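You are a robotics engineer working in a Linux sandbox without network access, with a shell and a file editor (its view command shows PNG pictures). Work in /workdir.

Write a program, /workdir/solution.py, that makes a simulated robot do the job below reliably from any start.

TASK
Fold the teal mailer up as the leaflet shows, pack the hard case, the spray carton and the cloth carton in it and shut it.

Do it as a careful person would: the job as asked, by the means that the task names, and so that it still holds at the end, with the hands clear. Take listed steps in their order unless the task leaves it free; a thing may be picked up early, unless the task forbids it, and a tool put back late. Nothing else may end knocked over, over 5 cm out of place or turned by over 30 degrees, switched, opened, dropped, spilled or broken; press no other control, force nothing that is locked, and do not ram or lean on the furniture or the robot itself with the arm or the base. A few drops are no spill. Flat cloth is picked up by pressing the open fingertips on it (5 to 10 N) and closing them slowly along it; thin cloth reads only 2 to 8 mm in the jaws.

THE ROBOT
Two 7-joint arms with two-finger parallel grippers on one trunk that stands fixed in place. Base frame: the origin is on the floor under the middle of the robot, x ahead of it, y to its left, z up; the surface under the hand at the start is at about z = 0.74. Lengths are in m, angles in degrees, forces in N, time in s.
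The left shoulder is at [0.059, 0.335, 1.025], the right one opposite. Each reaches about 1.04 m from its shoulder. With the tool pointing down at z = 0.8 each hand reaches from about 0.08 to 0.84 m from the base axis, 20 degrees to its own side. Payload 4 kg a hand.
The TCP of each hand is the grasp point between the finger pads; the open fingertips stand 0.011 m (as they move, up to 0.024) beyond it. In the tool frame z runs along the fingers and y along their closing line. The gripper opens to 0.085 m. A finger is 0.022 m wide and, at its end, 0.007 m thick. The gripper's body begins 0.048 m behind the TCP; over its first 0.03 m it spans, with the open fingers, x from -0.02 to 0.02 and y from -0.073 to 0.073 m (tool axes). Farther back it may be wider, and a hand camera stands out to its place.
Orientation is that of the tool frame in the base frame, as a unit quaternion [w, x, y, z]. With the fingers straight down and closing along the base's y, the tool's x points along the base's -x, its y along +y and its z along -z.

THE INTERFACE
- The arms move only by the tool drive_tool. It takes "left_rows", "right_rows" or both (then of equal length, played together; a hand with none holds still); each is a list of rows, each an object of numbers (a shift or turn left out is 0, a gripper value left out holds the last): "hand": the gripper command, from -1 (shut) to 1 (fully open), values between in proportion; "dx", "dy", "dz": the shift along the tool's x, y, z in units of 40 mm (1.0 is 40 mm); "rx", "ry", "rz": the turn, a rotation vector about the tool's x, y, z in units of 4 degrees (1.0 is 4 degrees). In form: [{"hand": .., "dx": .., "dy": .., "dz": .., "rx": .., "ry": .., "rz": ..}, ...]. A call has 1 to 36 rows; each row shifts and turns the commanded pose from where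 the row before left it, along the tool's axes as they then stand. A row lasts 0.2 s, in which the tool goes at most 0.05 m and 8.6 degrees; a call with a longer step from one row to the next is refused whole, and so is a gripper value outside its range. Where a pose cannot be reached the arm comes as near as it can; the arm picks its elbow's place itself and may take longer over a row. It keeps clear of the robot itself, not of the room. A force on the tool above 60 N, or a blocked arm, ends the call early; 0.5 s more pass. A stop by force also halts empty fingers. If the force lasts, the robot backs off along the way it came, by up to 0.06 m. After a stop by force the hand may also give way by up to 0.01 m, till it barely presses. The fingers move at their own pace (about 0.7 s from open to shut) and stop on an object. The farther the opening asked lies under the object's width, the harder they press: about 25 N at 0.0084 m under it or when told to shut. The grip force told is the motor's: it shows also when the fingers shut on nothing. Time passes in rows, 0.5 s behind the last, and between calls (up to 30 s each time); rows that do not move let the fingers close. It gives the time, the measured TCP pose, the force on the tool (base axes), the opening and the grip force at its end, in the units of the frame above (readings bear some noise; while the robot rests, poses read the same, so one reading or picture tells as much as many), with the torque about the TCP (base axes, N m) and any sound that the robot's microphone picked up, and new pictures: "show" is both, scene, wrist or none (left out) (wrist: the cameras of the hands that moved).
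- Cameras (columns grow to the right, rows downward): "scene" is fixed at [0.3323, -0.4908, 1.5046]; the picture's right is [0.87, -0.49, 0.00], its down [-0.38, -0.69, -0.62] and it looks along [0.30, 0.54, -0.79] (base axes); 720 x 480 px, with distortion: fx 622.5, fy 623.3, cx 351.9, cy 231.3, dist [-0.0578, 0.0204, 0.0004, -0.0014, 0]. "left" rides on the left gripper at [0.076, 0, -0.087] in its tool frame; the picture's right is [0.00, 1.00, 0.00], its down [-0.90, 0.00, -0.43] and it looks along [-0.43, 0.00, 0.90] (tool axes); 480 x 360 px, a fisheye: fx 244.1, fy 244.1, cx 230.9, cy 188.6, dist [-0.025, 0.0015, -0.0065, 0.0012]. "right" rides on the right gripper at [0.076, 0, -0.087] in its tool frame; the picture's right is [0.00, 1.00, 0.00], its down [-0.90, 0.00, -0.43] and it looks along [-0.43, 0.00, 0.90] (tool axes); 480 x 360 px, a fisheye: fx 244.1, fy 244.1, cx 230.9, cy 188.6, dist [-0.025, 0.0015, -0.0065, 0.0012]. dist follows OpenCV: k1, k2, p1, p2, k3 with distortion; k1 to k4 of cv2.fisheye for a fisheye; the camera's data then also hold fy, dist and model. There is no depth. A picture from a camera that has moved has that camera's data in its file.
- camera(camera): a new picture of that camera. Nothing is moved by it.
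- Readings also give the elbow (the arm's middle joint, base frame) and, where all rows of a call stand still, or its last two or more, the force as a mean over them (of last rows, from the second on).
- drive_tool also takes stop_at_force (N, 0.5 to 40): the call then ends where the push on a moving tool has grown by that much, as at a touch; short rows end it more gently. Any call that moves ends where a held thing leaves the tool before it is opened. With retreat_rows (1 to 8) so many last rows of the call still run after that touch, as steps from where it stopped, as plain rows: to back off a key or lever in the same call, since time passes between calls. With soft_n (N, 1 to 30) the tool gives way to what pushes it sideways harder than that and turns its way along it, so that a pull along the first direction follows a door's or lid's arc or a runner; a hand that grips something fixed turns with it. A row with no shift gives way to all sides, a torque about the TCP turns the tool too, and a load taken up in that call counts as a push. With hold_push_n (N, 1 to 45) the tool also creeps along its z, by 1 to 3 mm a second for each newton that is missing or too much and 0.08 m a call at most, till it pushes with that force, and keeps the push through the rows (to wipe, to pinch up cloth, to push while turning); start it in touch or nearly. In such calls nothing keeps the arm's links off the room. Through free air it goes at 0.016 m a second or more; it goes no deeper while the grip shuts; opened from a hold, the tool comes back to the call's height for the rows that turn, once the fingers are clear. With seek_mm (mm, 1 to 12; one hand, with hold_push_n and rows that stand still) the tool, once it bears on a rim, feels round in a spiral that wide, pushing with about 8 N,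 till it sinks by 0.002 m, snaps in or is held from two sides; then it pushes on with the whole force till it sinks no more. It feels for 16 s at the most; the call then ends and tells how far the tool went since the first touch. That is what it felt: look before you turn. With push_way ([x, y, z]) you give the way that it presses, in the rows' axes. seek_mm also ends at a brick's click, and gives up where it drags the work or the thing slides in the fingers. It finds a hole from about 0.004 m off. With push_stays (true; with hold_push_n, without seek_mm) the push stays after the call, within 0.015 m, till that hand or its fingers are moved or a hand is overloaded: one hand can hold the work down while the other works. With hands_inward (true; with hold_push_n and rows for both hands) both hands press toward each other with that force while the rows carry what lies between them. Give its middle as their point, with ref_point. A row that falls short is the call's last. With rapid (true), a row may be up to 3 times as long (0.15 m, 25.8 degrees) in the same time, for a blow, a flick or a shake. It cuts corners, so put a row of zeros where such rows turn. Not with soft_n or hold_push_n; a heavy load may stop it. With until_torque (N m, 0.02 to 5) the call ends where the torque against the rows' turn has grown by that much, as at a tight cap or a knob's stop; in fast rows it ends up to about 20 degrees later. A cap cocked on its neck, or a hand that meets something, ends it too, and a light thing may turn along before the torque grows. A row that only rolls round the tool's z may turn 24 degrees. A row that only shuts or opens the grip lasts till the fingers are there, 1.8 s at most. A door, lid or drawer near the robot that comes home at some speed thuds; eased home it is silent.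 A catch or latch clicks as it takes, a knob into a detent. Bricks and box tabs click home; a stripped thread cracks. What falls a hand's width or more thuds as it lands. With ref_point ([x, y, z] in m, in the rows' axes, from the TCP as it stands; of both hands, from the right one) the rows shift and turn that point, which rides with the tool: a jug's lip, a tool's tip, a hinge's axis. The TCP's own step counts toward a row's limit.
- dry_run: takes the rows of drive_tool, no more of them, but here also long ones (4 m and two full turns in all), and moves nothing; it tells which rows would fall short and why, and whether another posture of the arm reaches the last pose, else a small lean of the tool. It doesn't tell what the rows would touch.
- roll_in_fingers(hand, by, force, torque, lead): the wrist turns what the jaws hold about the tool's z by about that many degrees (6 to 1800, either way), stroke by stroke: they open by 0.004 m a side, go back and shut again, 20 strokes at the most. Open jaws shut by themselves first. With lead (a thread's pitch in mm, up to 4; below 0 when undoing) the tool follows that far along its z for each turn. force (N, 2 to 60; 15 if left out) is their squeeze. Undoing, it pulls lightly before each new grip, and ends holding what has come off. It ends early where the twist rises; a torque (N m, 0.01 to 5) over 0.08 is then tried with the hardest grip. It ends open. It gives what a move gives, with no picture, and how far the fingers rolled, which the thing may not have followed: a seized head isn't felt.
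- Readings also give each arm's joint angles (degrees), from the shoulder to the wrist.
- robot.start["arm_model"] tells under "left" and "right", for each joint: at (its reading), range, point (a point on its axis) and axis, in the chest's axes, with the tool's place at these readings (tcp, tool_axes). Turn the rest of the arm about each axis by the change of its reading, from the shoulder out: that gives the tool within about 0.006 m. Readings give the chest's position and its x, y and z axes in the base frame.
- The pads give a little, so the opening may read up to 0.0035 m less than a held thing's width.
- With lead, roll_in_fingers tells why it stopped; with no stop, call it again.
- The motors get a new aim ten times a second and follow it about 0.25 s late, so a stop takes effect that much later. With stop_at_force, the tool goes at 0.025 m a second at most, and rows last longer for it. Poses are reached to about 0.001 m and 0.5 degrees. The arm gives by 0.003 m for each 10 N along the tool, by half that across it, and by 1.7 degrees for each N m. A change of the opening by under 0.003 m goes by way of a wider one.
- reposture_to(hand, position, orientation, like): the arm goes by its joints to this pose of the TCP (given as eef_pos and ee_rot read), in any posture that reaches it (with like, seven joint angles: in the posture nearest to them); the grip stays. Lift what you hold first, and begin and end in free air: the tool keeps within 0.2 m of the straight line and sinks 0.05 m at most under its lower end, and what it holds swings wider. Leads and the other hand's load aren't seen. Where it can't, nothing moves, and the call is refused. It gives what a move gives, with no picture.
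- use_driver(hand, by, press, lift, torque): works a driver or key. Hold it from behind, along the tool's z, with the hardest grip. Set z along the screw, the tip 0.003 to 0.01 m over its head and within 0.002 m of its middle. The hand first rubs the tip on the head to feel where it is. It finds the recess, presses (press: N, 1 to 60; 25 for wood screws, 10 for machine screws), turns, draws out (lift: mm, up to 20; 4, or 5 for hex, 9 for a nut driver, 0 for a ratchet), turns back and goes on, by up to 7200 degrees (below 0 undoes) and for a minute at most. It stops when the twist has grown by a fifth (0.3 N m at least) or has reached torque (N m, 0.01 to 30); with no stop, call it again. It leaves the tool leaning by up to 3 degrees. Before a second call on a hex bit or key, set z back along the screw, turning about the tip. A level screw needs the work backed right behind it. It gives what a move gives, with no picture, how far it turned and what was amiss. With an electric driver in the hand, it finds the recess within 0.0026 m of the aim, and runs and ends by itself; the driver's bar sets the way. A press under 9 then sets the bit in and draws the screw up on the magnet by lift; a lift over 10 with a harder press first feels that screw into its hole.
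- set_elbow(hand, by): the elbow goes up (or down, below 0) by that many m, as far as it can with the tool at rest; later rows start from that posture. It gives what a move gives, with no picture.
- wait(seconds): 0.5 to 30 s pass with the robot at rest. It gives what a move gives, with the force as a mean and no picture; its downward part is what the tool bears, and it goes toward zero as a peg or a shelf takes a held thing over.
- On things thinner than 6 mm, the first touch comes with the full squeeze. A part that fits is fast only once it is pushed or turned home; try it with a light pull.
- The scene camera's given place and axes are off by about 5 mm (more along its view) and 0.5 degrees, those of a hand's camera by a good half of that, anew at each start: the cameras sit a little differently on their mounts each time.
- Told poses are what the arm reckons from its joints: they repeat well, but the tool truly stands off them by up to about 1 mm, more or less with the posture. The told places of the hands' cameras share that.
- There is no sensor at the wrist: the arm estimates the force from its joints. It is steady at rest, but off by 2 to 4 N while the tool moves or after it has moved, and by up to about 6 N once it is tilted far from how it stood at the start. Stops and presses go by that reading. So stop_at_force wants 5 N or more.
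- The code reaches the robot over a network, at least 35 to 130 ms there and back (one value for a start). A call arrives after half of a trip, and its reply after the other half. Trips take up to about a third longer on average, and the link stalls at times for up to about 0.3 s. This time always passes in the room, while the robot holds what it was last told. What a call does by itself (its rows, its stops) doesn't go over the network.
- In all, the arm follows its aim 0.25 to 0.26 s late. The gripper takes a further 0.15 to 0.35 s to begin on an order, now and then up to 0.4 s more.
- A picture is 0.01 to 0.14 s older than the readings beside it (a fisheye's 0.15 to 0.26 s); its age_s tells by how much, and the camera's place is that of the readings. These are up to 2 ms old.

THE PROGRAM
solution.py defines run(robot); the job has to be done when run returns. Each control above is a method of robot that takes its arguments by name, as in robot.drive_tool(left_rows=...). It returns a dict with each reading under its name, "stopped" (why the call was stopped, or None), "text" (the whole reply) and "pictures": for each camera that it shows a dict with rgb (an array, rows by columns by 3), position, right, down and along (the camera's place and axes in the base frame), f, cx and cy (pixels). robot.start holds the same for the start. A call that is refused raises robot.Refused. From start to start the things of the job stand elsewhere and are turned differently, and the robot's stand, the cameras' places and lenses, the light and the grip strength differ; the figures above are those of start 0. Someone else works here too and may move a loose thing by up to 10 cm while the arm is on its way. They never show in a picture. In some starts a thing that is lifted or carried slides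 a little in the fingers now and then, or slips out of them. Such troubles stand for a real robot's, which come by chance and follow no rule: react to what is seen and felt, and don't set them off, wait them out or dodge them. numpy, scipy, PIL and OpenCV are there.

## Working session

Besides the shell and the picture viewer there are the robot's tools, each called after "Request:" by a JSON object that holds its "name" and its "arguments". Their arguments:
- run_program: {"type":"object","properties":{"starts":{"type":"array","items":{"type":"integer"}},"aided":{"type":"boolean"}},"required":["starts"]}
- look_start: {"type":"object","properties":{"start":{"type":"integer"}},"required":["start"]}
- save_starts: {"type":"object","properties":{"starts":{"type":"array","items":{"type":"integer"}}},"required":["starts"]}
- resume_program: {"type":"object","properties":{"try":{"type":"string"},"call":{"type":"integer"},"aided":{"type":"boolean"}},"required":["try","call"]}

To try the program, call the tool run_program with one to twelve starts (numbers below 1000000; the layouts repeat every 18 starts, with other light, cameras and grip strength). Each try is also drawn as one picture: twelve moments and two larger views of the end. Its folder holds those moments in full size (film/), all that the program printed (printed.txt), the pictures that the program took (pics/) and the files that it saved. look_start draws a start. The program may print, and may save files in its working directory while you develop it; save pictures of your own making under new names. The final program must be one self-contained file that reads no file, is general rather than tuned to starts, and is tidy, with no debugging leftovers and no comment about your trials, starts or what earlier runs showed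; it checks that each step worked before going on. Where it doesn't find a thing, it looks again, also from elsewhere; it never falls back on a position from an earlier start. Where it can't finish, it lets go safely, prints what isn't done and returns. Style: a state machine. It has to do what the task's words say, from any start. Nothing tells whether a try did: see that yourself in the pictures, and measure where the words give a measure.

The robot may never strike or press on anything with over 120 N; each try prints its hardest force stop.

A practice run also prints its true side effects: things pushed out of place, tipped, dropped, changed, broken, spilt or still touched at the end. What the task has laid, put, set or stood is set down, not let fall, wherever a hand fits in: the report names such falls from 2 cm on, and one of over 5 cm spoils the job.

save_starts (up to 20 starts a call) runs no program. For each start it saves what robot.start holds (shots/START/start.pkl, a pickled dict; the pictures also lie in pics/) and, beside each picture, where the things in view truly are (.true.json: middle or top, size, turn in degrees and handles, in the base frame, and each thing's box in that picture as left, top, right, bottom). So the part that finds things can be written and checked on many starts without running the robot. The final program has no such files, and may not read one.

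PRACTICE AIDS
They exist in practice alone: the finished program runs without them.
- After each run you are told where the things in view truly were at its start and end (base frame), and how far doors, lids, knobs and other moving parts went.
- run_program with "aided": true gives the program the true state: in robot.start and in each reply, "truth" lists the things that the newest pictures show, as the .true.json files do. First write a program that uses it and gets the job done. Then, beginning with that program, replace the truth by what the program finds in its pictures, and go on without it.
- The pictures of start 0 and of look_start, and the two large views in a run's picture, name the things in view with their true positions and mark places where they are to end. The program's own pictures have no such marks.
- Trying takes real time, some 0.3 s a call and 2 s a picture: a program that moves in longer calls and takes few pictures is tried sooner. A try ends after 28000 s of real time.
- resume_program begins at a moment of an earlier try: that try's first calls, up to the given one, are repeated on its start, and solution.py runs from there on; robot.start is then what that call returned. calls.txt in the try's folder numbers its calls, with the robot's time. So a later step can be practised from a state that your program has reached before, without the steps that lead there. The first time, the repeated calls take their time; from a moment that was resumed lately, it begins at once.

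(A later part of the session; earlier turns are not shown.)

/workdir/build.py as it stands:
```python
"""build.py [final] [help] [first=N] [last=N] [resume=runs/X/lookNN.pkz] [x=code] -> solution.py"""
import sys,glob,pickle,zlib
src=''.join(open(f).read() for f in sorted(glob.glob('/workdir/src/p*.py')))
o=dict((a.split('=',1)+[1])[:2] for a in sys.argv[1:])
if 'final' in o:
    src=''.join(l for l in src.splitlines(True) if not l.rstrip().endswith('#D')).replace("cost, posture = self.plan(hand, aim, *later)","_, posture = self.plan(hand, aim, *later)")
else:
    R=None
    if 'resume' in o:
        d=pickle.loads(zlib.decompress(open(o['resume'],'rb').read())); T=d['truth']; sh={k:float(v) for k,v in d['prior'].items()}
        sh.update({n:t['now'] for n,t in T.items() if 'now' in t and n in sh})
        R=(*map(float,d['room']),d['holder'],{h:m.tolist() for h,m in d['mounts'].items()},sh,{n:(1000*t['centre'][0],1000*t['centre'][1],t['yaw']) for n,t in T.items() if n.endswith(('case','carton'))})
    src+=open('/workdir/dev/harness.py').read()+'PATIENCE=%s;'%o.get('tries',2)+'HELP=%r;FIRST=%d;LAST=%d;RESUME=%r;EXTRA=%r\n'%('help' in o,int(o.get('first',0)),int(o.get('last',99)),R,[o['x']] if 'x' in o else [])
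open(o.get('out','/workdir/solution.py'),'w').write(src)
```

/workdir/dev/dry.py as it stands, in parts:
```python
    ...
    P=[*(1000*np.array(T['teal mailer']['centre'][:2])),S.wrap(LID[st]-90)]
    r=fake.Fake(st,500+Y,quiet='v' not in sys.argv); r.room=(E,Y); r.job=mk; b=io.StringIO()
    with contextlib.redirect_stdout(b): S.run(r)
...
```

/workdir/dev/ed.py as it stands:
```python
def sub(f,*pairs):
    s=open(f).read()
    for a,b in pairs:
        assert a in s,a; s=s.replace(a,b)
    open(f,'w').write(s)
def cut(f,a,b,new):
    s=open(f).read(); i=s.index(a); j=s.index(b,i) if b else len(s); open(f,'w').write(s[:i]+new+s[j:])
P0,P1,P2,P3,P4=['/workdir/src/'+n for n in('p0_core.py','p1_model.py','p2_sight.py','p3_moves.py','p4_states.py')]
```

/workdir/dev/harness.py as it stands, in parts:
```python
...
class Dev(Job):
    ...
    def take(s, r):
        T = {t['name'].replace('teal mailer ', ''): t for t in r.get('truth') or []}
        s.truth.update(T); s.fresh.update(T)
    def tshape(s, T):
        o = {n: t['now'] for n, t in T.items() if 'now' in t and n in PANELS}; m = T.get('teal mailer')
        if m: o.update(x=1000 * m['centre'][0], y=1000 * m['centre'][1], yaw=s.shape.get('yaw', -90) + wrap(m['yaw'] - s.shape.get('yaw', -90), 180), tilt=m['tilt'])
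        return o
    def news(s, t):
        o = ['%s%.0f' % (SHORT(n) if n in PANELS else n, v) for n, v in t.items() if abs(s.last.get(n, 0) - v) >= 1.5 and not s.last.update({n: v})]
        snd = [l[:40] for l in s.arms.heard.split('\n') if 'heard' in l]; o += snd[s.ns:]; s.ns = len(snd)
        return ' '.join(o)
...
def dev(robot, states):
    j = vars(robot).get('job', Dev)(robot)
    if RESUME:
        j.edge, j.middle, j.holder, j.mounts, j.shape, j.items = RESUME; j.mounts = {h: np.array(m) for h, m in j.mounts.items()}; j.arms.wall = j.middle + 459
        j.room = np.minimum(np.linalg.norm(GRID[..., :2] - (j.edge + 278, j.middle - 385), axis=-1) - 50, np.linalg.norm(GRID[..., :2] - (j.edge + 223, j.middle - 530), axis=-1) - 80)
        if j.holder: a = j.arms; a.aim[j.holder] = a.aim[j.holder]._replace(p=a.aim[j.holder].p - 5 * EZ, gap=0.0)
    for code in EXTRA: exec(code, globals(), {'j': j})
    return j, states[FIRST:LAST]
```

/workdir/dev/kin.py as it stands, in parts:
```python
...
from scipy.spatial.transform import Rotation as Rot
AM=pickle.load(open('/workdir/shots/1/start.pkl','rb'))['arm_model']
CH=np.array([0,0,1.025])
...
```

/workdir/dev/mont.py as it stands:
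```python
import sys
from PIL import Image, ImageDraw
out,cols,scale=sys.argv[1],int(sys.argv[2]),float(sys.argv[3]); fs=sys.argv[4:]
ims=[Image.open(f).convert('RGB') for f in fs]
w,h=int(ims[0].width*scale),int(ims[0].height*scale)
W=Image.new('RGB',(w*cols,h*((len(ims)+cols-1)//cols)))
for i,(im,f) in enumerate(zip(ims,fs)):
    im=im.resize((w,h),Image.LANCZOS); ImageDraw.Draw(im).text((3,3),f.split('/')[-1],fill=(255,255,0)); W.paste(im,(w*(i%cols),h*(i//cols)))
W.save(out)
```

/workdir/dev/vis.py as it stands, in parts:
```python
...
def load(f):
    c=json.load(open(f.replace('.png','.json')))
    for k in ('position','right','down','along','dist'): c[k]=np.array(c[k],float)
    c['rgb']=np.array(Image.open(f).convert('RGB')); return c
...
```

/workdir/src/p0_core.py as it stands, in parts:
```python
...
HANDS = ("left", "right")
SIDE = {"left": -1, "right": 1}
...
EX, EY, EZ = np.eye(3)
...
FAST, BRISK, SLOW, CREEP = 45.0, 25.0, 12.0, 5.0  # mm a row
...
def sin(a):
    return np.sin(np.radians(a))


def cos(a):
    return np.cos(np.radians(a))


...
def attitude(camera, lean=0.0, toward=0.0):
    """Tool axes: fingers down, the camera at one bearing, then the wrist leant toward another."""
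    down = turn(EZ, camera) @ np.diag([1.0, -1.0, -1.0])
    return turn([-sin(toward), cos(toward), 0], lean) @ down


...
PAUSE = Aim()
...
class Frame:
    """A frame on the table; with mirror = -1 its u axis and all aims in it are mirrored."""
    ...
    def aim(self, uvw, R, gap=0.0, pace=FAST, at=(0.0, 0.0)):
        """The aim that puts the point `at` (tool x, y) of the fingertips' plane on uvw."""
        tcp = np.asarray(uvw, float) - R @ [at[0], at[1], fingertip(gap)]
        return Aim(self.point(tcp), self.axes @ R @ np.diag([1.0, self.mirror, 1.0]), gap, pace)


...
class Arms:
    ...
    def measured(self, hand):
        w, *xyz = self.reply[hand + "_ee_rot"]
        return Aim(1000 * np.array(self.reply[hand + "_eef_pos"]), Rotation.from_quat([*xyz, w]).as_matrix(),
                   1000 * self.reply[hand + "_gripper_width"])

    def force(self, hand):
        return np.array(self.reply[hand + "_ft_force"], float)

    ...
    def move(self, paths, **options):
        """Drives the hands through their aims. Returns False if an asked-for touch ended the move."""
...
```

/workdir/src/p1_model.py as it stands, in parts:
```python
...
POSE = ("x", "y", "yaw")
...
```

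View /workdir/runs/052_start6/film.png

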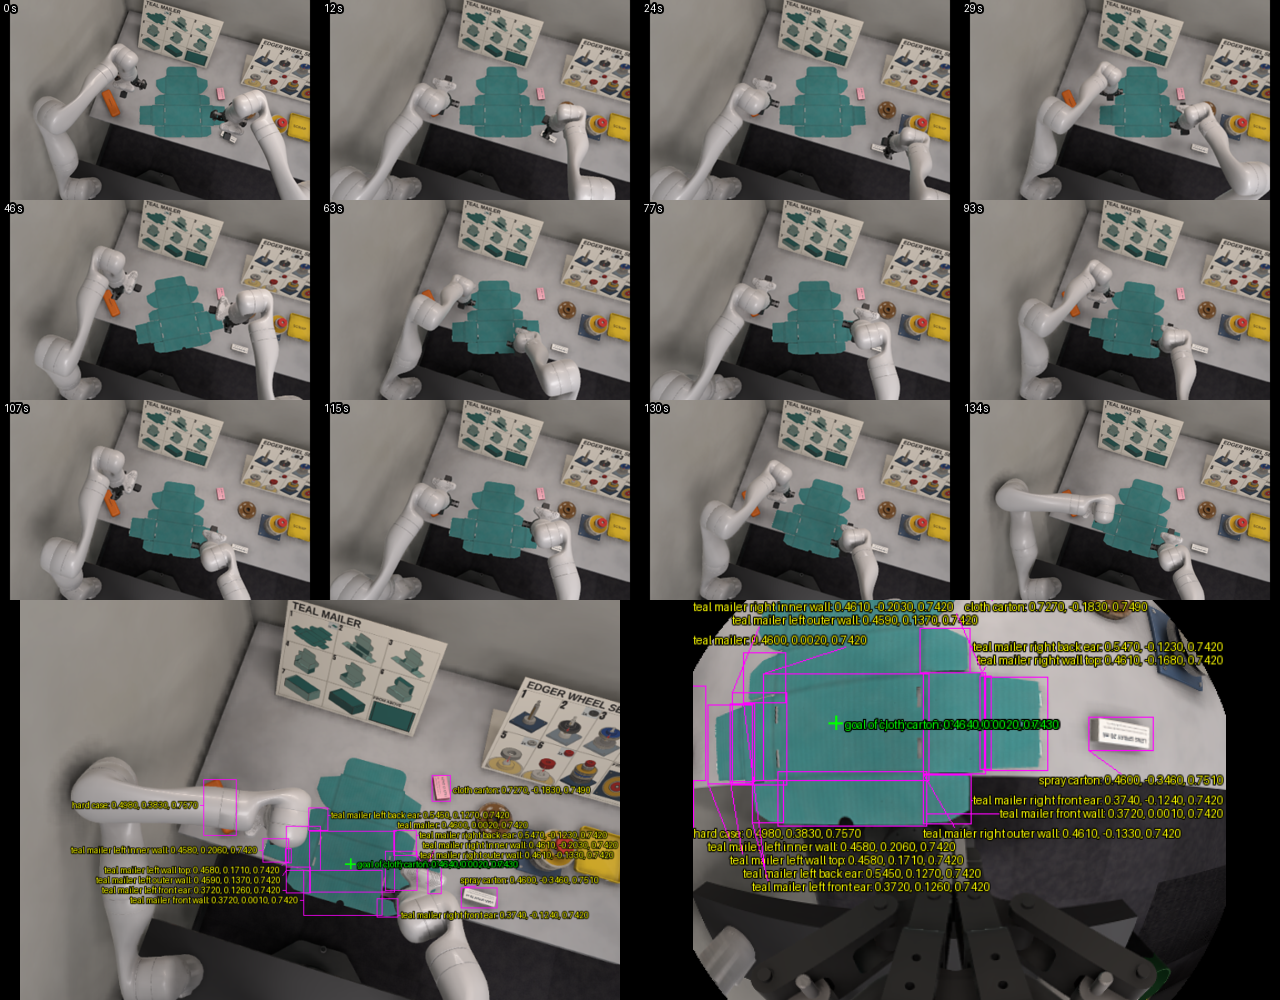

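```bash
cd /workdir && grep -n -A22 "def cage\|def slide\|def place_blank" dev/old_p3_job.py | head -50; sed -n 17,24p runs/052_start6/calls.txt | cut -c1-200; ls runs/052_start6/film runs/052_start1/film | tr '\n' ' '; python3 dev/mont.py /tmp/m.png 3 0.9 runs/052_start6/pics/0{18,22}_{left,right}.png runs/052_start1/film/*1[01]*.*
```

```text
45:    def slide(self, route):
46-        """Cages the flat blank by two opposite inside corners and takes it through these poses."""
47-        middle = (self.pose[2] + route[-1][2]) / 2
48-        pair = max((1, -1), key=lambda s: abs(sin(middle + 23 * s)))
49-        seat, carry = {}, {}
50-        for su in (1, -1):
51-            sign = np.array([su, su * pair, 0])
52-            hand = "left" if sin(middle + bearing(sign * [158, 69, 0])) > 0 else "right"
53-            R = attitude(90 * round((45 * SIDE[hand] - middle) / 90))
54-            corner = sign * ([150.8, 58.8, 0] + np.abs(R @ [11, 7.5, 0]))
55-            here, there = self.frame(), Frame(*route[-1])
56-            beside = corner + 12 * sign
57-            seat[hand] = [here.aim(beside + 120 * EZ, R), here.aim(beside + 15 * EZ, R), here.aim(beside, R, pace=CREEP),
58-                          PAUSE, here.aim(corner, R, pace=CREEP)]
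59-            carry[hand] = [Frame(*pose).aim(corner, R, pace=SLOW) for pose in route]
60-            carry[hand] += [PAUSE, PAUSE, there.aim(beside, R, pace=CREEP), there.aim(beside + 150 * EZ, R)]
61-        self.arms.move(seat)
62-        self.note("seated")  #D
63-        self.arms.move(carry)
64-
65-    def align(self):
66-        self.look()
67-        goal = np.array([self.edge + 119 - OVERHANG, self.middle, self.pose[2] + wrap(-90 - self.pose[2])])
17 41.9 s drive_tool
18 46.0 s drive_tool
19 49.2 s drive_tool
20 52.2 s drive_tool
21 54.0 s drive_tool
22 55.0 s drive_tool
23 63.0 s drive_tool
24 65.4 s drive_tool
runs/052_start1/film: 00_0s.png 01_6s.png 02_18s.png 03_24s.png 04_31s.png 05_42s.png 06_49s.png 07_62s.png 08_62s.png 09_64s.png 10_67s.png 11_67s.png  runs/052_start6/film: 00_0s.png 01_12s.png 02_24s.png 03_29s.png 04_46s.png 05_63s.png 06_77s.png 07_93s.png 08_107s.png 09_115s.png 10_130s.png 11_134s.png 
```

View /tmp/m.png

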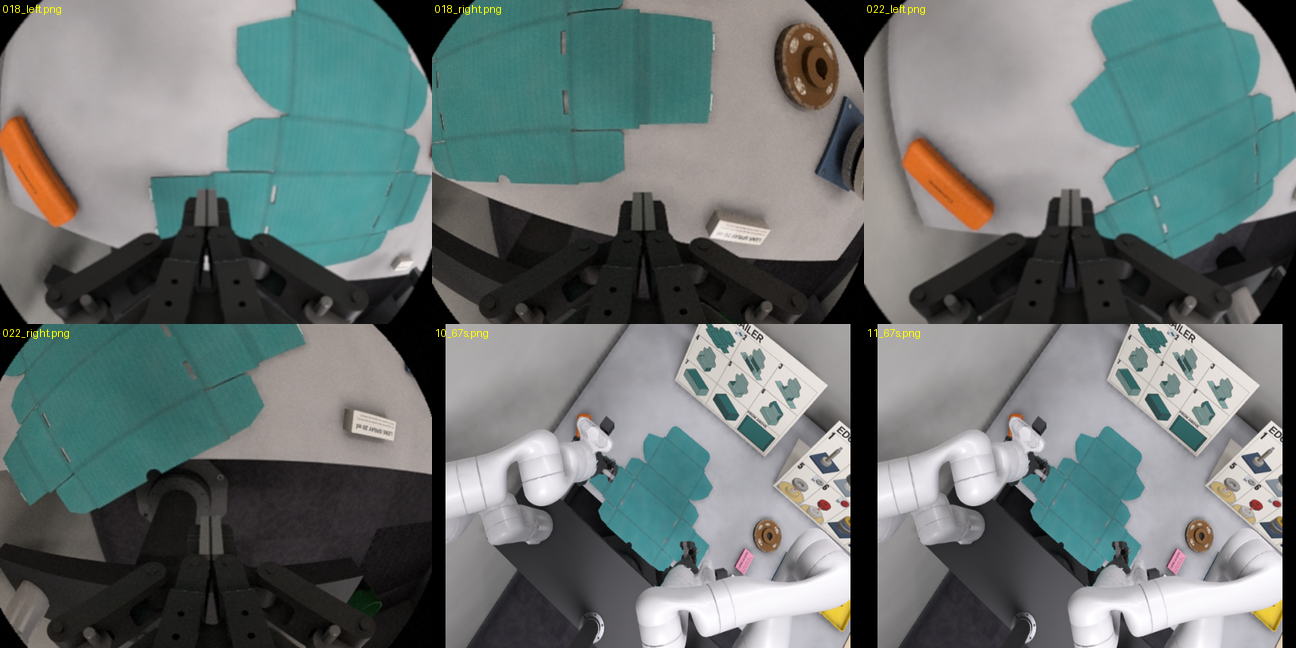

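```bash
cd /workdir
sed -i "s/exec(code, globals(), {'j': j})/exec(code, {**globals(), 'j': j, 'a': j.arms})/" dev/harness.py
cat > /tmp/x.py <<'E'
route=j.route(); R=attitude(90); F=Frame(*route[0])
C={h:np.array([SIDE[h],-SIDE[h],0])*([151.6,57.9,0]+np.abs(R@[11,7.5,0]))+0.4*EZ for h in HANDS}
B={h:C[h]+np.sign(C[h])*[12,12,0] for h in HANDS}
def rep(t): print(t,*[(h[0],(a.measured(h).p-a.aim[h].p).round(1).tolist(),a.force(h).round(1).tolist(),round(a.measured(h).gap,1)) for h in HANDS])
a.move({h:[F.aim(B[h]+15*EZ,R)] for h in HANDS})
for w in (1,0,-1,-2,-4,0):
    a.move({h:[F.aim(B[h]+w*EZ,R,pace=CREEP),PAUSE,PAUSE] for h in HANDS}); rep(w)
a.move({h:[F.aim(C[h],R,pace=CREEP),PAUSE] for h in HANDS},show='wrist'); rep('seat')
for s in (.15,.4):
    G=Frame(*(route[0]+s*(route[1]-route[0])))
    a.move({h:[G.aim(C[h],R,pace=SLOW),PAUSE] for h in HANDS},show='wrist'); rep(s); j.take(a.reply); print(j.tshape(j.fresh).get('x'),j.news(j.tshape(j.fresh)))
E
python3 build.py help first=99 resume=runs/052_start6/look01.pkz x="$(cat /tmp/x.py)"; tail -8 runs/052_start1/calls.txt
```

```text
26 62.1 s drive_tool
27 62.3 s camera
28 63.7 s drive_tool
29 63.8 s camera
30 65.2 s drive_tool
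31 65.4 s camera
32 66.8 s drive_tool
33 66.9 s camera
```

Request:
{"name": "resume_program", "arguments": {"try": "052_start6", "call": 18, "aided": true}}

```text
start 6: the program ran to its end; ended at 61 s after 10 calls; force stops 0; side effects: mo box right front ear is still touched; mo box left dust is still touched; mo box right side is still touched; picture: runs/053_start6/film.png
truly, at the start (base frame, m): teal mailer middle [0.55, -0.012, 0.741], turned -74.0 degrees; hard case middle [0.498, 0.383, 0.757], turned 43.0 degrees; teal mailer inside top [0.554, -0.01, 0.743], turned -74.0 degrees; spray carton middle [0.504, -0.275, 0.751], turned 76.0 degrees; cloth carton middle [0.727, -0.183, 0.749], turned -158.0 degrees; teal mailer left inner wall middle [0.492, 0.184, 0.741], turned to 0.0 degrees (shut 90.0, open 0.0); teal mailer left wall top middle [0.502, 0.151, 0.741], turned to 0.0 degrees (shut 90.0, open 0.0); teal mailer left back ear middle [0.598, 0.133, 0.741], turned to 0.0 degrees (shut 90.0, open 0.0); teal mailer left outer wall middle [0.512, 0.118, 0.741], turned to -0.0 degrees (shut 90.0, open 0.0); teal mailer left lid wing middle [0.685, 0.148, 0.741], turned to 0.0 degrees (shut 90.0, open 0.0); teal mailer right front ear middle [0.502, -0.156, 0.741], turned to -0.0 degrees (shut 90.0, open 0.0); teal mailer right wall top middle [0.598, -0.175, 0.741], turned to 0.0 degrees (shut 90.0, open 0.0); teal mailer right outer wall middle [0.588, -0.141, 0.741], turned to -0.0 degrees (shut 90.0, open 0.0); teal mailer right inner wall middle [0.608, -0.207, 0.741], turned to 0.0 degrees (shut 90.0, open 0.0); teal mailer front wall middle [0.466, -0.036, 0.741], turned to 0.0 degrees (shut 90.0, open 0.0); teal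 mailer left front ear middle [0.431, 0.084, 0.741], turned to -0.0 degrees (shut 90.0, open 0.0)
truly, at the end (base frame, m): teal mailer middle [0.466, -0.011, 0.742], turned -62.0 degrees; hard case middle [0.498, 0.383, 0.757], turned 43.0 degrees; teal mailer inside top [0.469, -0.009, 0.743], turned -62.0 degrees; spray carton middle [0.46, -0.346, 0.751], turned 90.0 degrees; cloth carton middle [0.727, -0.183, 0.749], turned -158.0 degrees; teal mailer right front ear middle [0.448, -0.162, 0.741], turned to -0.0 degrees (shut 90.0, open 0.0); teal mailer left lid wing middle [0.565, 0.173, 0.742], turned to -0.1 degrees (shut 90.0, open 0.0); teal mailer left back ear middle [0.483, 0.14, 0.742], turned to 0.0 degrees (shut 90.0, open 0.0); teal mailer right wall top middle [0.546, -0.161, 0.742], turned to 0.4 degrees (shut 90.0, open 0.0); teal mailer right outer wall middle [0.53, -0.13, 0.741], turned to -0.0 degrees (shut 90.0, open 0.0); teal mailer right inner wall middle [0.562, -0.191, 0.742], turned to 0.1 degrees (shut 90.0, open 0.0); teal mailer lid middle [0.619, 0.071, 0.742], turned to 0.1 degrees (shut 90.0, open 0.0); teal mailer back wall middle [0.543, 0.031, 0.742], turned to -0.0 degrees (shut 90.0, open 0.0); teal mailer left outer wall middle [0.402, 0.108, 0.742], turned to 0.0 degrees (shut 90.0, open 0.0); teal mailer left wall top middle [0.385, 0.138, 0.742], turned to 0.1 degrees (shut 90.0, open 0.0); teal mailer right back ear middle [0.601, -0.08, 0.742], turned to 0.0 degrees (shut 90.0, open 0.0)
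truly, parts that move: teal mailer left inner wall turns from 90 (shut) to 0 (open) degrees: 0 at the start, 0 to 0 on the way, 0 at the end; teal mailer left wall top turns from 90 (shut) to 0 (open) degrees: 0 at the start, 0 to 0.1 on the way, 0.1 at the end; teal mailer left back ear turns from 90 (shut) to 0 (open) degrees: 0 at the start, 0 to 0 on the way, 0 at the end; teal mailer left outer wall turns from 90 (shut) to 0 (open) degrees: -0 at the start, -0 to -0 on the way, 0 at the end; teal mailer left lid wing turns from 90 (shut) to 0 (open) degrees: 0 at the start, -0.1 to 0 on the way, -0.1 at the end; teal mailer right front ear turns from 90 (shut) to 0 (open) degrees: -0 at the start, -0 to -0 on the way, -0 at the end; teal mailer right wall top turns from 90 (shut) to 0 (open) degrees: 0 at the start, -0.1 to 0.4 on the way, 0.4 at the end; teal mailer right outer wall turns from 90 (shut) to 0 (open) degrees: -0 at the start, -0.1 to -0 on the way, -0 at the end
1 ('l', [0.2, -0.1, 1.1], [-1.9, 1.7, 3.0], 0.0) ('r', [-0.4, -0.8, 1.0], [0.6, 0.6, 2.8], 0.0)
0 ('l', [0.2, -0.1, 2.1], [-2.3, 2.3, 4.5], 0.0) ('r', [-0.4, -0.8, 2.0], [0.1, 0.6, 4.1], 0.0)
-1 ('l', [0.2, -0.1, 3.0], [-2.8, 2.3, 6.3], 0.0) ('r', [-0.4, -0.8, 2.9], [-0.5, 0.4, 6.0], 0.0)
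-2 ('l', [0.2, -0.1, 4.0], [-3.3, 2.5, 7.9], 0.0) ('r', [-0.4, -0.8, 3.9], [-1.1, 0.2, 7.9], 0.0)
-4 ('l', [0.2, -0.1, 5.9], [-4.4, 2.9, 11.7], 0.0) ('r', [-0.5, -0.8, 5.8], [-2.3, -0.2, 11.7], 0.0)
0 ('l', [0.3, -0.1, 2.1], [-2.3, 2.3, 5.2], 0.0) ('r', [-0.4, -0.8, 1.9], [-0.1, 0.7, 4.3], 0.0)
seat ('l', [1.4, 1.6, 2.3], [-0.8, 3.4, 3.8], 0.0) ('r', [-0.6, -0.7, 2.2], [-0.1, -1.2, 3.9], 0.0)
0.15 ('l', [1.4, -0.0, 2.3], [0.0, -0.6, 3.3], 0.0) ('r', [-0.0, -0.3, 2.0], [2.2, 0.6, 4.0], 0.0)
477.0 x477 y-13 yaw-62
0.4 ('l', [1.3, 0.3, 2.4], [2.7, 2.3, 3.7], 0.0) ('r', [-0.6, -0.7, 1.9], [2.3, 0.9, 3.9], 0.0)
466.0 x466 y-11
The mailer is folded, packed and shut.
```

```bash
cd /workdir && python3 - <<'E'
from PIL import Image
import glob
fs=['runs/052_start6/film/05_63s.png','runs/052_start6/film/07_93s.png']
W=Image.new('RGB',(1280,900))
for i,f in enumerate(fs): W.paste(Image.open(f).crop((230,160,550,400)).resize((640,480),Image.LANCZOS),(640*i,0))
for i,f in enumerate(sorted(glob.glob('runs/053_start6/pics/*[tl].png'))[-2:]): W.paste(Image.open(f).crop((130,130,330,260)).resize((640,416),Image.LANCZOS),(640*i,480))
W.save('/tmp/m.png')
E
```

```text
(no output)
```

View /tmp/m.png

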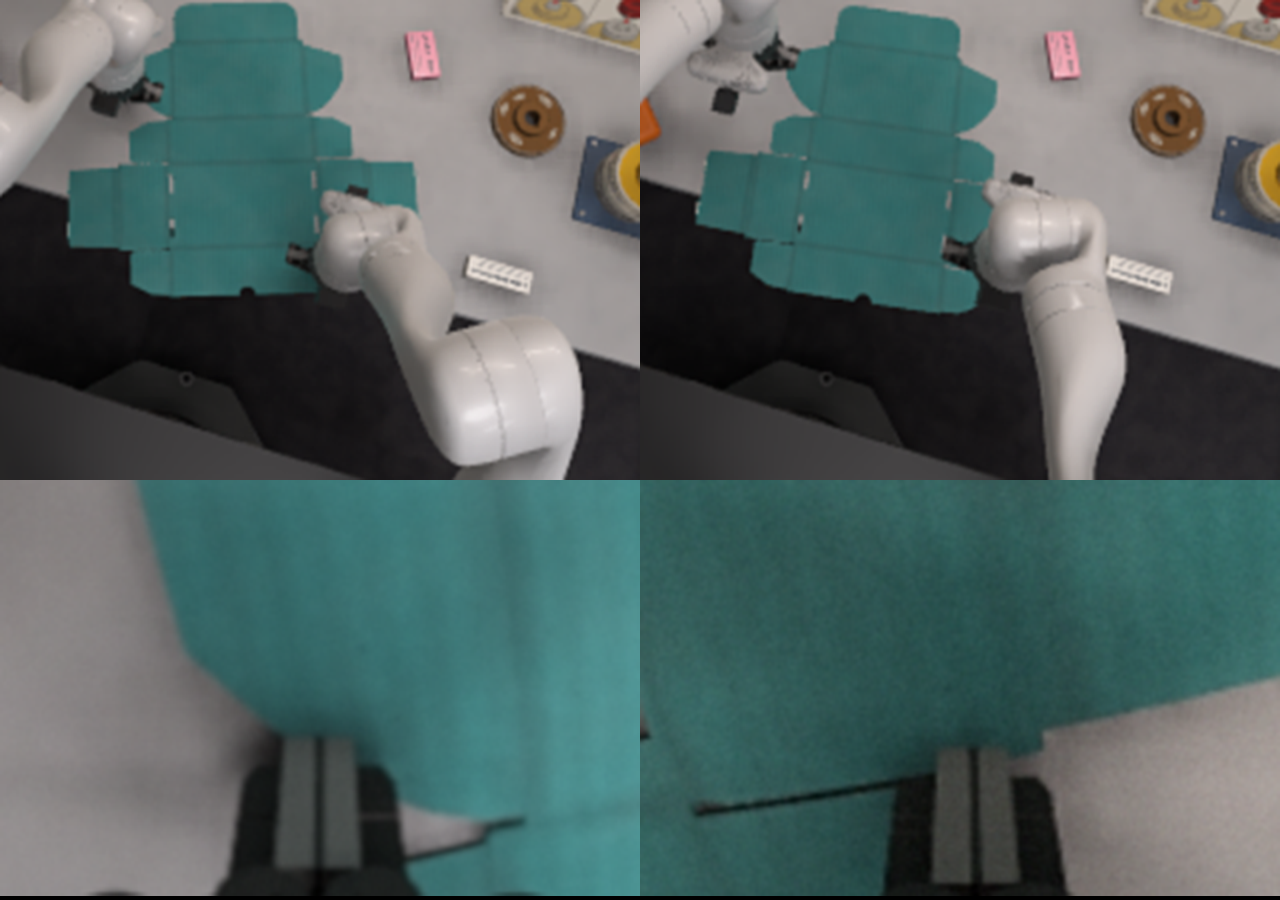

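```bash
cd /workdir && cat > /tmp/x.py <<'E'
def rep(t):
    j.take(a.reply); T=j.tshape(j.truth); j.shape.update({k:T[k] for k in POSE})
    print(t,j.pose,*[(h[0],(a.measured(h).p-a.aim[h].p).round(1).tolist(),a.force(h).round(0).tolist()) for h in HANDS])
a.move({h:[PAUSE] for h in HANDS},show='wrist'); rep('start')
R=attitude(90)
def trial(C,out,poses):
    F=Frame(*j.pose); B={h:C[h]+np.sign(C[h])*out for h in HANDS}
    a.move({h:[F.aim(B[h]+60*EZ,R),F.aim(B[h]+15*EZ,R),F.aim(B[h],R,pace=CREEP),PAUSE,F.aim(C[h],R,pace=CREEP),PAUSE,PAUSE] for h in HANDS},show='wrist'); rep('seat')
    for P in poses:
        a.move({h:[Frame(*p).aim(C[h],R,pace=SLOW) for p in np.linspace(j.pose,P,7)[1:]]+[PAUSE] for h in HANDS},show='wrist'); rep(P)
    F=Frame(*P); a.move({h:[F.aim(B[h],R,pace=CREEP),F.aim(B[h]+60*EZ,R)] for h in HANDS})
corner=lambda w:{h:np.array([SIDE[h],-SIDE[h],0])*([151.6,57.9,0]+np.abs(R@[11,7.5,0]))+w*EZ for h in HANDS}
trial(corner(.4),[12,12,0],[(540,-12,-74),(500,10,-74),(500,20,-90)])
trial(corner(-1),[12,12,0],[(540,-12,-74),(500,10,-74),(500,20,-90)])
trial({h:np.array([SIDE[h]*130,127,-1]) for h in HANDS},[25,0,0],[(540,-12,-74),(440,6,-74),(438,18,-90),(475,38,-90)])
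E
python3 build.py help first=99 resume=runs/052_start6/look01.pkz x="$(cat /tmp/x.py)"
```

```text
(no output)
```

Request:
{"name": "resume_program", "arguments": {"try": "052_start6", "call": 18, "aided": true}}

```text
start 6: the program ran to its end; ended at 92 s after 17 calls; force stops 0; side effects: none; picture: runs/054_start6/film.png
truly, at the start (base frame, m): teal mailer middle [0.55, -0.012, 0.741], turned -74.0 degrees; hard case middle [0.498, 0.383, 0.757], turned 43.0 degrees; teal mailer inside top [0.554, -0.01, 0.743], turned -74.0 degrees; spray carton middle [0.504, -0.275, 0.751], turned 76.0 degrees; cloth carton middle [0.727, -0.183, 0.749], turned -158.0 degrees; teal mailer left inner wall middle [0.492, 0.184, 0.741], turned to 0.0 degrees (shut 90.0, open 0.0); teal mailer left wall top middle [0.502, 0.151, 0.741], turned to 0.0 degrees (shut 90.0, open 0.0); teal mailer left back ear middle [0.598, 0.133, 0.741], turned to 0.0 degrees (shut 90.0, open 0.0); teal mailer left outer wall middle [0.512, 0.118, 0.741], turned to -0.0 degrees (shut 90.0, open 0.0); teal mailer left lid wing middle [0.685, 0.148, 0.741], turned to 0.0 degrees (shut 90.0, open 0.0); teal mailer right front ear middle [0.502, -0.156, 0.741], turned to -0.0 degrees (shut 90.0, open 0.0); teal mailer right wall top middle [0.598, -0.175, 0.741], turned to 0.0 degrees (shut 90.0, open 0.0); teal mailer right outer wall middle [0.588, -0.141, 0.741], turned to -0.0 degrees (shut 90.0, open 0.0); teal mailer right inner wall middle [0.608, -0.207, 0.741], turned to 0.0 degrees (shut 90.0, open 0.0); teal mailer front wall middle [0.466, -0.036, 0.741], turned to 0.0 degrees (shut 90.0, open 0.0); teal mailer left front ear middle [0.431, 0.084,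 0.741], turned to -0.0 degrees (shut 90.0, open 0.0)
truly, at the end (base frame, m): teal mailer middle [0.483, -0.005, 0.742], turned -82.0 degrees; hard case middle [0.498, 0.383, 0.757], turned 43.0 degrees; teal mailer inside top [0.487, -0.004, 0.743], turned -82.0 degrees; spray carton middle [0.46, -0.346, 0.751], turned 90.0 degrees; cloth carton middle [0.727, -0.183, 0.749], turned -158.0 degrees; teal mailer right back ear middle [0.586, -0.117, 0.742], turned to -0.0 degrees (shut 90.0, open 0.0); teal mailer left lid wing middle [0.641, 0.134, 0.742], turned to -0.0 degrees (shut 90.0, open 0.0); teal mailer right lid wing middle [0.672, -0.095, 0.742], turned to 0.1 degrees (shut 90.0, open 0.0); teal mailer left back ear middle [0.552, 0.131, 0.742], turned to 0.0 degrees (shut 90.0, open 0.0); teal mailer right outer wall middle [0.502, -0.138, 0.742], turned to 0.0 degrees (shut 90.0, open 0.0); teal mailer right wall top middle [0.507, -0.173, 0.742], turned to 0.2 degrees (shut 90.0, open 0.0); teal mailer right inner wall middle [0.512, -0.207, 0.742], turned to 0.0 degrees (shut 90.0, open 0.0); teal mailer back wall middle [0.571, 0.007, 0.742], turned to -0.0 degrees (shut 90.0, open 0.0); teal mailer left wall top middle [0.46, 0.163, 0.742], turned to 0.0 degrees (shut 90.0, open 0.0); teal mailer lid middle [0.656, 0.019, 0.742], turned to 0.0 degrees (shut 90.0, open 0.0); teal mailer left inner wall middle [0.455, 0.197, 0.742], turned to 0.0 degrees (shut 90.0, open 0.0)
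truly, parts that move: teal mailer left inner wall turns from 90 (shut) to 0 (open) degrees: 0 at the start, 0 to 0 on the way, 0 at the end; teal mailer left wall top turns from 90 (shut) to 0 (open) degrees: 0 at the start, 0 to 0.1 on the way, 0 at the end; teal mailer left back ear turns from 90 (shut) to 0 (open) degrees: 0 at the start, 0 to 0 on the way, 0 at the end; teal mailer left outer wall turns from 90 (shut) to 0 (open) degrees: -0 at the start, -0 to -0 on the way, -0 at the end; teal mailer left lid wing turns from 90 (shut) to 0 (open) degrees: 0 at the start, 0 to 0 on the way, -0 at the end; teal mailer right front ear turns from 90 (shut) to 0 (open) degrees: -0 at the start, -0.1 to -0 on the way, -0 at the end; teal mailer right wall top turns from 90 (shut) to 0 (open) degrees: 0 at the start, 0 to 0.3 on the way, 0.2 at the end; teal mailer right outer wall turns from 90 (shut) to 0 (open) degrees: -0 at the start, -0 to -0 on the way, 0 at the end
start [484. -12. -63.] ('l', [-0.2, 0.1, 0.3], [-0.0, 1.0, -2.0]) ('r', [-0.2, 0.0, 0.2], [-0.0, 1.0, 0.0])
seat [484. -12. -63.] ('l', [0.0, 0.2, 0.3], [1.0, 2.0, -1.0]) ('r', [-0.5, -0.5, 1.2], [1.0, 0.0, 0.0])
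(540, -12, -74) [527. -18. -72.] ('l', [0.8, -0.3, 0.7], [-0.0, 4.0, 1.0]) ('r', [-0.3, -0.8, 1.9], [-1.0, -1.0, 4.0])
(500, 10, -74) [515. -10. -73.] ('l', [0.1, -0.7, 0.6], [0.0, 2.0, -1.0]) ('r', [-0.6, -1.0, 2.2], [3.0, -1.0, 4.0])
(500, 20, -90) [507.  -3. -77.] ('l', [0.5, 0.0, 0.3], [0.0, 2.0, 0.0]) ('r', [-0.4, -1.0, 2.1], [1.0, -0.0, 3.0])
seat [506.  -4. -77.] ('l', [0.5, -0.1, 0.8], [1.0, 0.0, -1.0]) ('r', [-0.5, -0.9, 1.3], [0.0, 0.0, 1.0])
(540, -12, -74) [537. -14. -73.] ('l', [0.1, -0.4, 0.8], [0.0, 0.0, -0.0]) ('r', [-0.2, -0.5, 3.2], [-2.0, 1.0, 5.0])
(500, 10, -74) [512.  -2. -72.] ('l', [0.7, -0.1, 1.1], [-1.0, -0.0, -1.0]) ('r', [1.4, -1.4, 3.2], [4.0, -2.0, 7.0])
(500, 20, -90) [509.   2. -81.] ('l', [0.4, -0.2, 0.7], [-2.0, -0.0, 3.0]) ('r', [1.3, -1.5, 3.4], [3.0, -1.0, 8.0])
seat [507.  -2. -80.] ('l', [0.0, -0.6, 1.0], [1.0, 0.0, 1.0]) ('r', [-0.5, -1.1, 0.5], [0.0, -0.0, 1.0])
(540, -12, -74) [527.  -4. -78.] ('l', [0.6, -0.4, 1.2], [-1.0, 0.0, -1.0]) ('r', [-0.2, -0.0, 2.9], [-3.0, 1.0, 7.0])
(440, 6, -74) [462. -12. -71.] ('l', [0.4, -0.2, 1.1], [2.0, -0.0, 1.0]) ('r', [2.0, -1.7, 3.3], [4.0, 0.0, 5.0])
(438, 18, -90) [459.  -9. -79.] ('l', [0.9, -0.1, 1.0], [-1.0, 2.0, 0.0]) ('r', [1.9, -0.2, 3.4], [4.0, 0.0, 6.0])
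(475, 38, -90) [483.   5. -81.] ('l', [0.0, -0.3, 0.8], [-0.0, -0.0, -1.0]) ('r', [1.1, -3.3, 3.3], [2.0, -3.0, 8.0])
The mailer is folded, packed and shut.
```

```bash
cd /workdir && python3 - <<'E'
from PIL import Image
import glob
W=Image.new('RGB',(1280,4*240))
R=sorted(glob.glob('runs/054_start6/pics/*right.png'))[-13:]; L=sorted(glob.glob('runs/054_start6/pics/*left.png'))[-13:]
for k,i in enumerate([0,1,4,5,6,8,9,10]):
    for c,F in enumerate((L,R)): W.paste(Image.open(F[i]).crop((170,150,290,240)).resize((320,240),Image.LANCZOS),(640*(k%2)+320*c,240*(k//2)))
W.save('/tmp/m.png')
E
```

```text
(no output)
```

View /tmp/m.png

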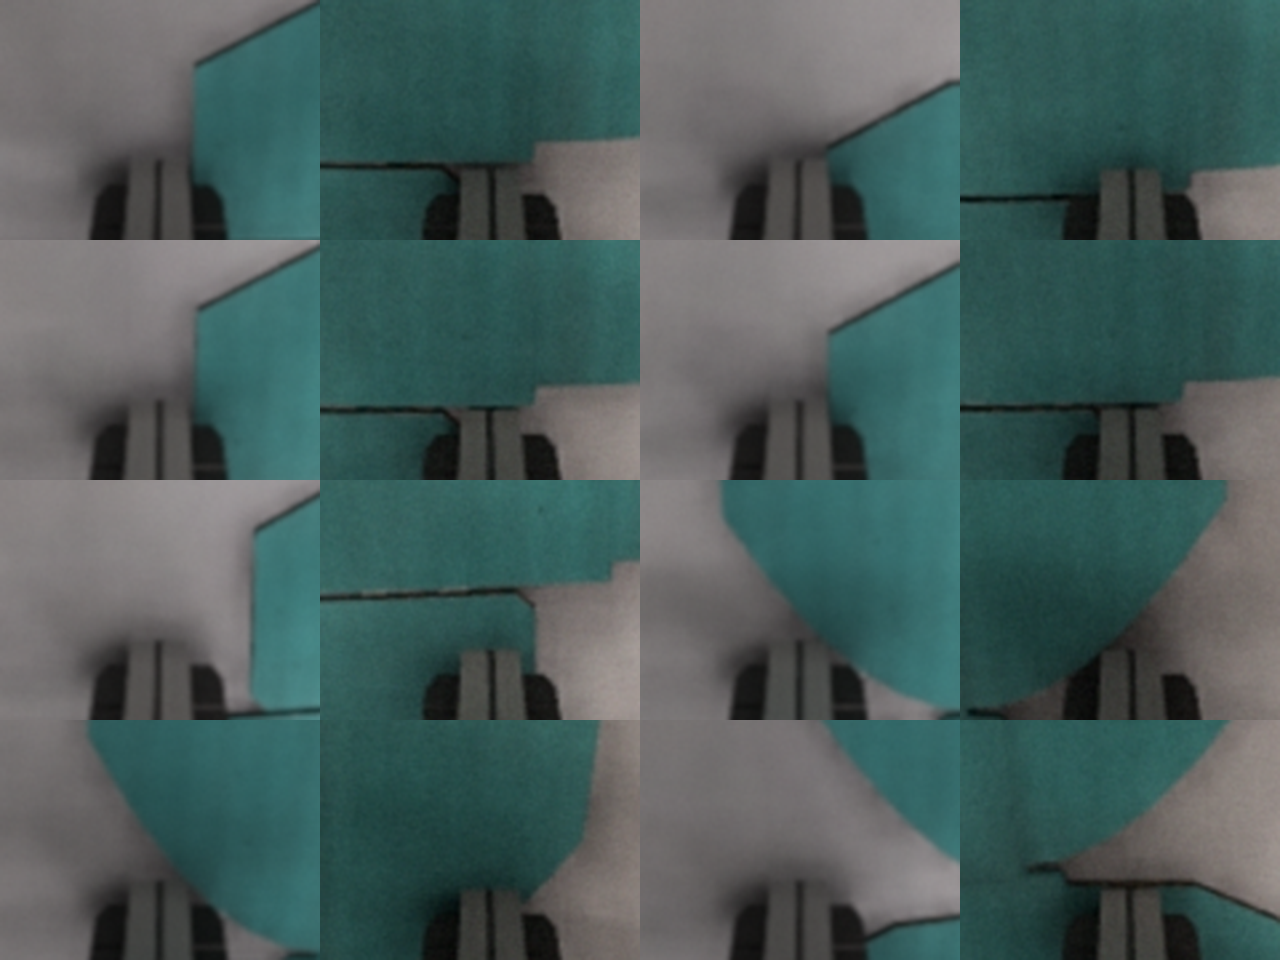

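```bash
cd /workdir && python3 - <<'E'
s=open('/tmp/x.py').read(); s=s[:s.index('trial(corner(.4)')]
s=s.replace("a.force(h).round(0).tolist()","")
s+='''
far=np.array([-200,150,20.])
trial({'left':far,'right':np.array([243,20,-1.])},[10,0,0],[j.pose+[-40*cos(63),40*sin(63),0]])
trial({h:c+np.sign(c)*[3,1,0] for h,c in corner(-1).items()},[12,12,0],[(540,-12,-74),(500,10,-74),(500,20,-90)])
trial({h:np.array([SIDE[h]*135,126.5,-1]) for h in HANDS},[25,0,0],[(540,-12,-74),(460,6,-74),(475,38,-90)])
R=attitude(0)
'''
s=s.replace("R=attitude(0)\n","trial({h:np.array([SIDE[h]*135,126.5,-4]) for h in HANDS},[25,0,0],[(540,-12,-74),(460,6,-74),(475,38,-90)])\n")
open('/tmp/x.py','w').write(s)
E
python3 build.py help first=99 resume=runs/052_start6/look01.pkz x="$(cat /tmp/x.py)"
```

```text
(no output)
```

Request:
{"name": "resume_program", "arguments": {"try": "052_start6", "call": 18, "aided": true}}

```text
start 6: the program ran to its end; ended at 97 s after 19 calls; force stops 0; side effects: none; picture: runs/055_start6/film.png
truly, at the start (base frame, m): teal mailer middle [0.55, -0.012, 0.741], turned -74.0 degrees; hard case middle [0.498, 0.383, 0.757], turned 43.0 degrees; teal mailer inside top [0.554, -0.01, 0.743], turned -74.0 degrees; spray carton middle [0.504, -0.275, 0.751], turned 76.0 degrees; cloth carton middle [0.727, -0.183, 0.749], turned -158.0 degrees; teal mailer left inner wall middle [0.492, 0.184, 0.741], turned to 0.0 degrees (shut 90.0, open 0.0); teal mailer left wall top middle [0.502, 0.151, 0.741], turned to 0.0 degrees (shut 90.0, open 0.0); teal mailer left back ear middle [0.598, 0.133, 0.741], turned to 0.0 degrees (shut 90.0, open 0.0); teal mailer left outer wall middle [0.512, 0.118, 0.741], turned to -0.0 degrees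 (shut 90.0, open 0.0); teal mailer left lid wing middle [0.685, 0.148, 0.741], turned to 0.0 degrees (shut 90.0, open 0.0); teal mailer right front ear middle [0.502, -0.156, 0.741], turned to -0.0 degrees (shut 90.0, open 0.0); teal mailer right wall top middle [0.598, -0.175, 0.741], turned to 0.0 degrees (shut 90.0, open 0.0); teal mailer right outer wall middle [0.588, -0.141, 0.741], turned to -0.0 degrees (shut 90.0, open 0.0); teal mailer right inner wall middle [0.608, -0.207, 0.741], turned to 0.0 degrees (shut 90.0, open 0.0); teal mailer front wall middle [0.466, -0.036, 0.741], turned to 0.0 degrees (shut 90.0, open 0.0); teal mailer left front ear middle [0.431, 0.084, 0.741], turned to -0.0 degrees (shut 90.0, open 0.0)
truly, at the end (base frame, m): teal mailer middle [0.467, 0.02, 0.742], turned -86.0 degrees; hard case middle [0.498, 0.383, 0.757], turned 43.0 degrees; teal mailer inside top [0.471, 0.02, 0.743], turned -86.0 degrees; spray carton middle [0.46, -0.346, 0.751], turned 90.0 degrees; cloth carton middle [0.727, -0.183, 0.749], turned -158.0 degrees; teal mailer right back ear middle [0.562, -0.099, 0.742], turned to -0.0 degrees (shut 90.0, open 0.0); teal mailer right lid wing middle [0.649, -0.083, 0.742], turned to 0.0 degrees (shut 90.0, open 0.0); teal mailer left lid wing middle [0.633, 0.147, 0.742], turned to 0.0 degrees (shut 90.0, open 0.0); teal mailer left back ear middle [0.545, 0.151, 0.742], turned to 0.0 degrees (shut 90.0, open 0.0); teal mailer right outer wall middle [0.476, -0.115, 0.742], turned to 0.0 degrees (shut 90.0, open 0.0); teal mailer right wall top middle [0.478, -0.149, 0.742], turned to 0.0 degrees (shut 90.0, open 0.0); teal mailer right inner wall middle [0.481, -0.183, 0.742], turned to -0.0 degrees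 (shut 90.0, open 0.0); teal mailer left wall top middle [0.455, 0.19, 0.742], turned to 0.0 degrees (shut 90.0, open 0.0); teal mailer left inner wall middle [0.453, 0.224, 0.742], turned to 0.0 degrees (shut 90.0, open 0.0); teal mailer left outer wall middle [0.458, 0.155, 0.742], turned to -0.0 degrees (shut 90.0, open 0.0); teal mailer back wall middle [0.555, 0.026, 0.742], turned to -0.0 degrees (shut 90.0, open 0.0)
truly, parts that move: teal mailer left inner wall turns from 90 (shut) to 0 (open) degrees: 0 at the start, 0 to 0 on the way, 0 at the end; teal mailer left wall top turns from 90 (shut) to 0 (open) degrees: 0 at the start, 0 to 0.1 on the way, 0 at the end; teal mailer left back ear turns from 90 (shut) to 0 (open) degrees: 0 at the start, 0 to 0 on the way, 0 at the end; teal mailer left outer wall turns from 90 (shut) to 0 (open) degrees: -0 at the start, -0 to -0 on the way, -0 at the end; teal mailer left lid wing turns from 90 (shut) to 0 (open) degrees: 0 at the start, 0 to 0 on the way, 0 at the end; teal mailer right front ear turns from 90 (shut) to 0 (open) degrees: -0 at the start, -0 to 0.2 on the way, 0.2 at the end; teal mailer right wall top turns from 90 (shut) to 0 (open) degrees: 0 at the start, 0 to 0 on the way, 0 at the end; teal mailer right outer wall turns from 90 (shut) to 0 (open) degrees: -0 at the start, -0 to -0 on the way, 0 at the end
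start [484. -12. -63.] ('l', [-0.2, 0.1, 0.3]) ('r', [-0.2, 0.0, 0.2])
seat [483. -11. -63.] ('l', [-0.1, -0.2, 0.8]) ('r', [-1.1, -0.5, 0.4])
[465.84038001  23.64026097 -63.        ] [468.  25. -64.] ('l', [0.3, -0.3, 0.6]) ('r', [-0.4, -0.6, 0.7])
seat [468.  25. -64.] ('l', [0.3, -0.4, 0.9]) ('r', [-0.3, -0.7, 0.9])
(540, -12, -74) [532. -14. -71.] ('l', [0.6, 0.4, 0.8]) ('r', [0.2, -0.4, 1.0])
(500, 10, -74) [505.   9. -73.] ('l', [0.6, -0.3, 1.1]) ('r', [0.0, -1.1, 0.8])
(500, 20, -90) [501.  21. -87.] ('l', [0.6, 0.0, 0.9]) ('r', [-0.2, -0.5, 1.0])
seat [501.  21. -87.] ('l', [-0.1, -0.2, 0.8]) ('r', [-0.6, -0.2, 0.3])
(540, -12, -74) [515.  11. -83.] ('l', [0.6, 0.5, 1.1]) ('r', [-0.5, 0.2, 3.1])
(460, 6, -74) [462.   3. -76.] ('l', [0.2, -0.3, 1.3]) ('r', [1.6, -1.8, 3.2])
(475, 38, -90) [467.  23. -87.] ('l', [1.0, 0.7, 0.9]) ('r', [-0.5, -0.6, 0.4])
seat [467.  23. -87.] ('l', [1.7, 2.8, 3.9]) ('r', [1.2, -1.8, 3.4])
(540, -12, -74) [527.   3. -77.] ('l', [-1.2, 1.2, 4.0]) ('r', [-1.5, 0.5, 3.5])
(460, 6, -74) [467.   3. -75.] ('l', [3.5, -0.1, 3.9]) ('r', [3.0, -1.3, 3.4])
(475, 38, -90) [468.  20. -86.] ('l', [-1.2, -0.4, 4.0]) ('r', [2.2, -0.8, 3.5])
The mailer is folded, packed and shut.
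```

```bash
cd /workdir
python3 - <<'E'
import sys,re; sys.path.insert(0,'dev')
from ed import *
sub('dev/dry.py',("    r=fake.Fake","    P=next((eval(a) for a in sys.argv if ',' in a),P)\n    r=fake.Fake"))
import pickle
d=pickle.load(open('shots/6/start.pkl','rb')); print([j['range'] for j in d['arm_model']['left']['joints']] if 'joints' in d['arm_model']['left'] else d['arm_model']['left'].keys())
E
python3 build.py help; python3 dev/dry.py 6 v q 455,-1,-72 | grep -E -B1 -A1 "slide" | cut -c1-210 | head -9;  python3 dev/dry.py 1 v q | grep -E -A1 "slide" | cut -c1-210 | head -8; python3 dev/mont.py /tmp/m.png 2 0.8 runs/052_start6/film/{07,10}*
```

```text
dict_keys(['at', 'range', 'point', 'axis', 'slides', 'tcp', 'tool_axes'])
 10 t 20.6 release_item     L1125 r    l sw  0 w   5  64  -17 r sw  0 w   0  43  -87  [ 464  240 1083] [ 460 -345  868] [ 9  4 -7 98] [ -2  26   1 110]
 11 t 22.4 slide            L798  l    l sw  3 w   3  45  -40 r sw  0 w   0  43  -87  [479 187 854] [ 460 -345  868] [ 15  32  -5 103] [ -2  26   1 110]
 12 t 25.6 slide            L798  r    l sw  3 w   3  45  -40 r sw 15 w  20  43  -22  [479 187 854] [ 431 -189  854] [ 15  32  -5 103] [  0  30 -28 111]
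 13 t 26.6 snap             L10   lr   l sw  3 w   3  45  -40 r sw 15 w  20  43  -22  [479 187 854] [ 431 -189  854] [ 15  32  -5 103] [  0  30 -28 111]
hover q1.00 [0 0 0]
 14 t 34.2 slide            L804  lr   l sw  8 w   8  58  -20 r sw 10 w  12  48  -42  [558 211 894] [ 396 -131  894] [  6  36 -12  86] [ 13  24 -23 110]
 15 t 35.2 snap             L10   lr   l sw  8 w   8  58  -20 r sw 10 w  12  48  -42  [558 211 894] [ 396 -131  894] [  6  36 -12  86] [ 13  24 -23 110]
 21 t 41.8 slide            L798  l    l sw  0 w   0  46   -9 r sw -4 w  -7  35  101  [504 252 854] [ 345 -345  868] [ 10  32   1 102] [ 11  14  17 131]
 22 t 44.6 slide            L798  r    l sw  0 w   0  46   -9 r sw  5 w   6  39  133  [504 252 854] [342 -90 854] [ 10  32   1 102] [ 33  25 -10 117]
 23 t 45.6 snap             L10   lr   l sw  0 w   0  46   -9 r sw  5 w   6  39  133  [504 252 854] [342 -90 854] [ 10  32   1 102] [ 33  25 -10 117]
--
 24 t 51.8 slide            L804  lr   l sw  0 w   0  46  -17 r sw  2 w   2  41  130 {'rj4': 6} [408 211 894] [ 246 -131  894] [ 20  19   2 114] [ 36   9 -11 130]
 25 t 52.8 snap             L10   lr   l sw  0 w   0  46  -17 r sw  2 w   2  41  130  [408 211 894] [ 246 -131  894] [ 20  19   2 114] [ 36   9 -11 130]
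```

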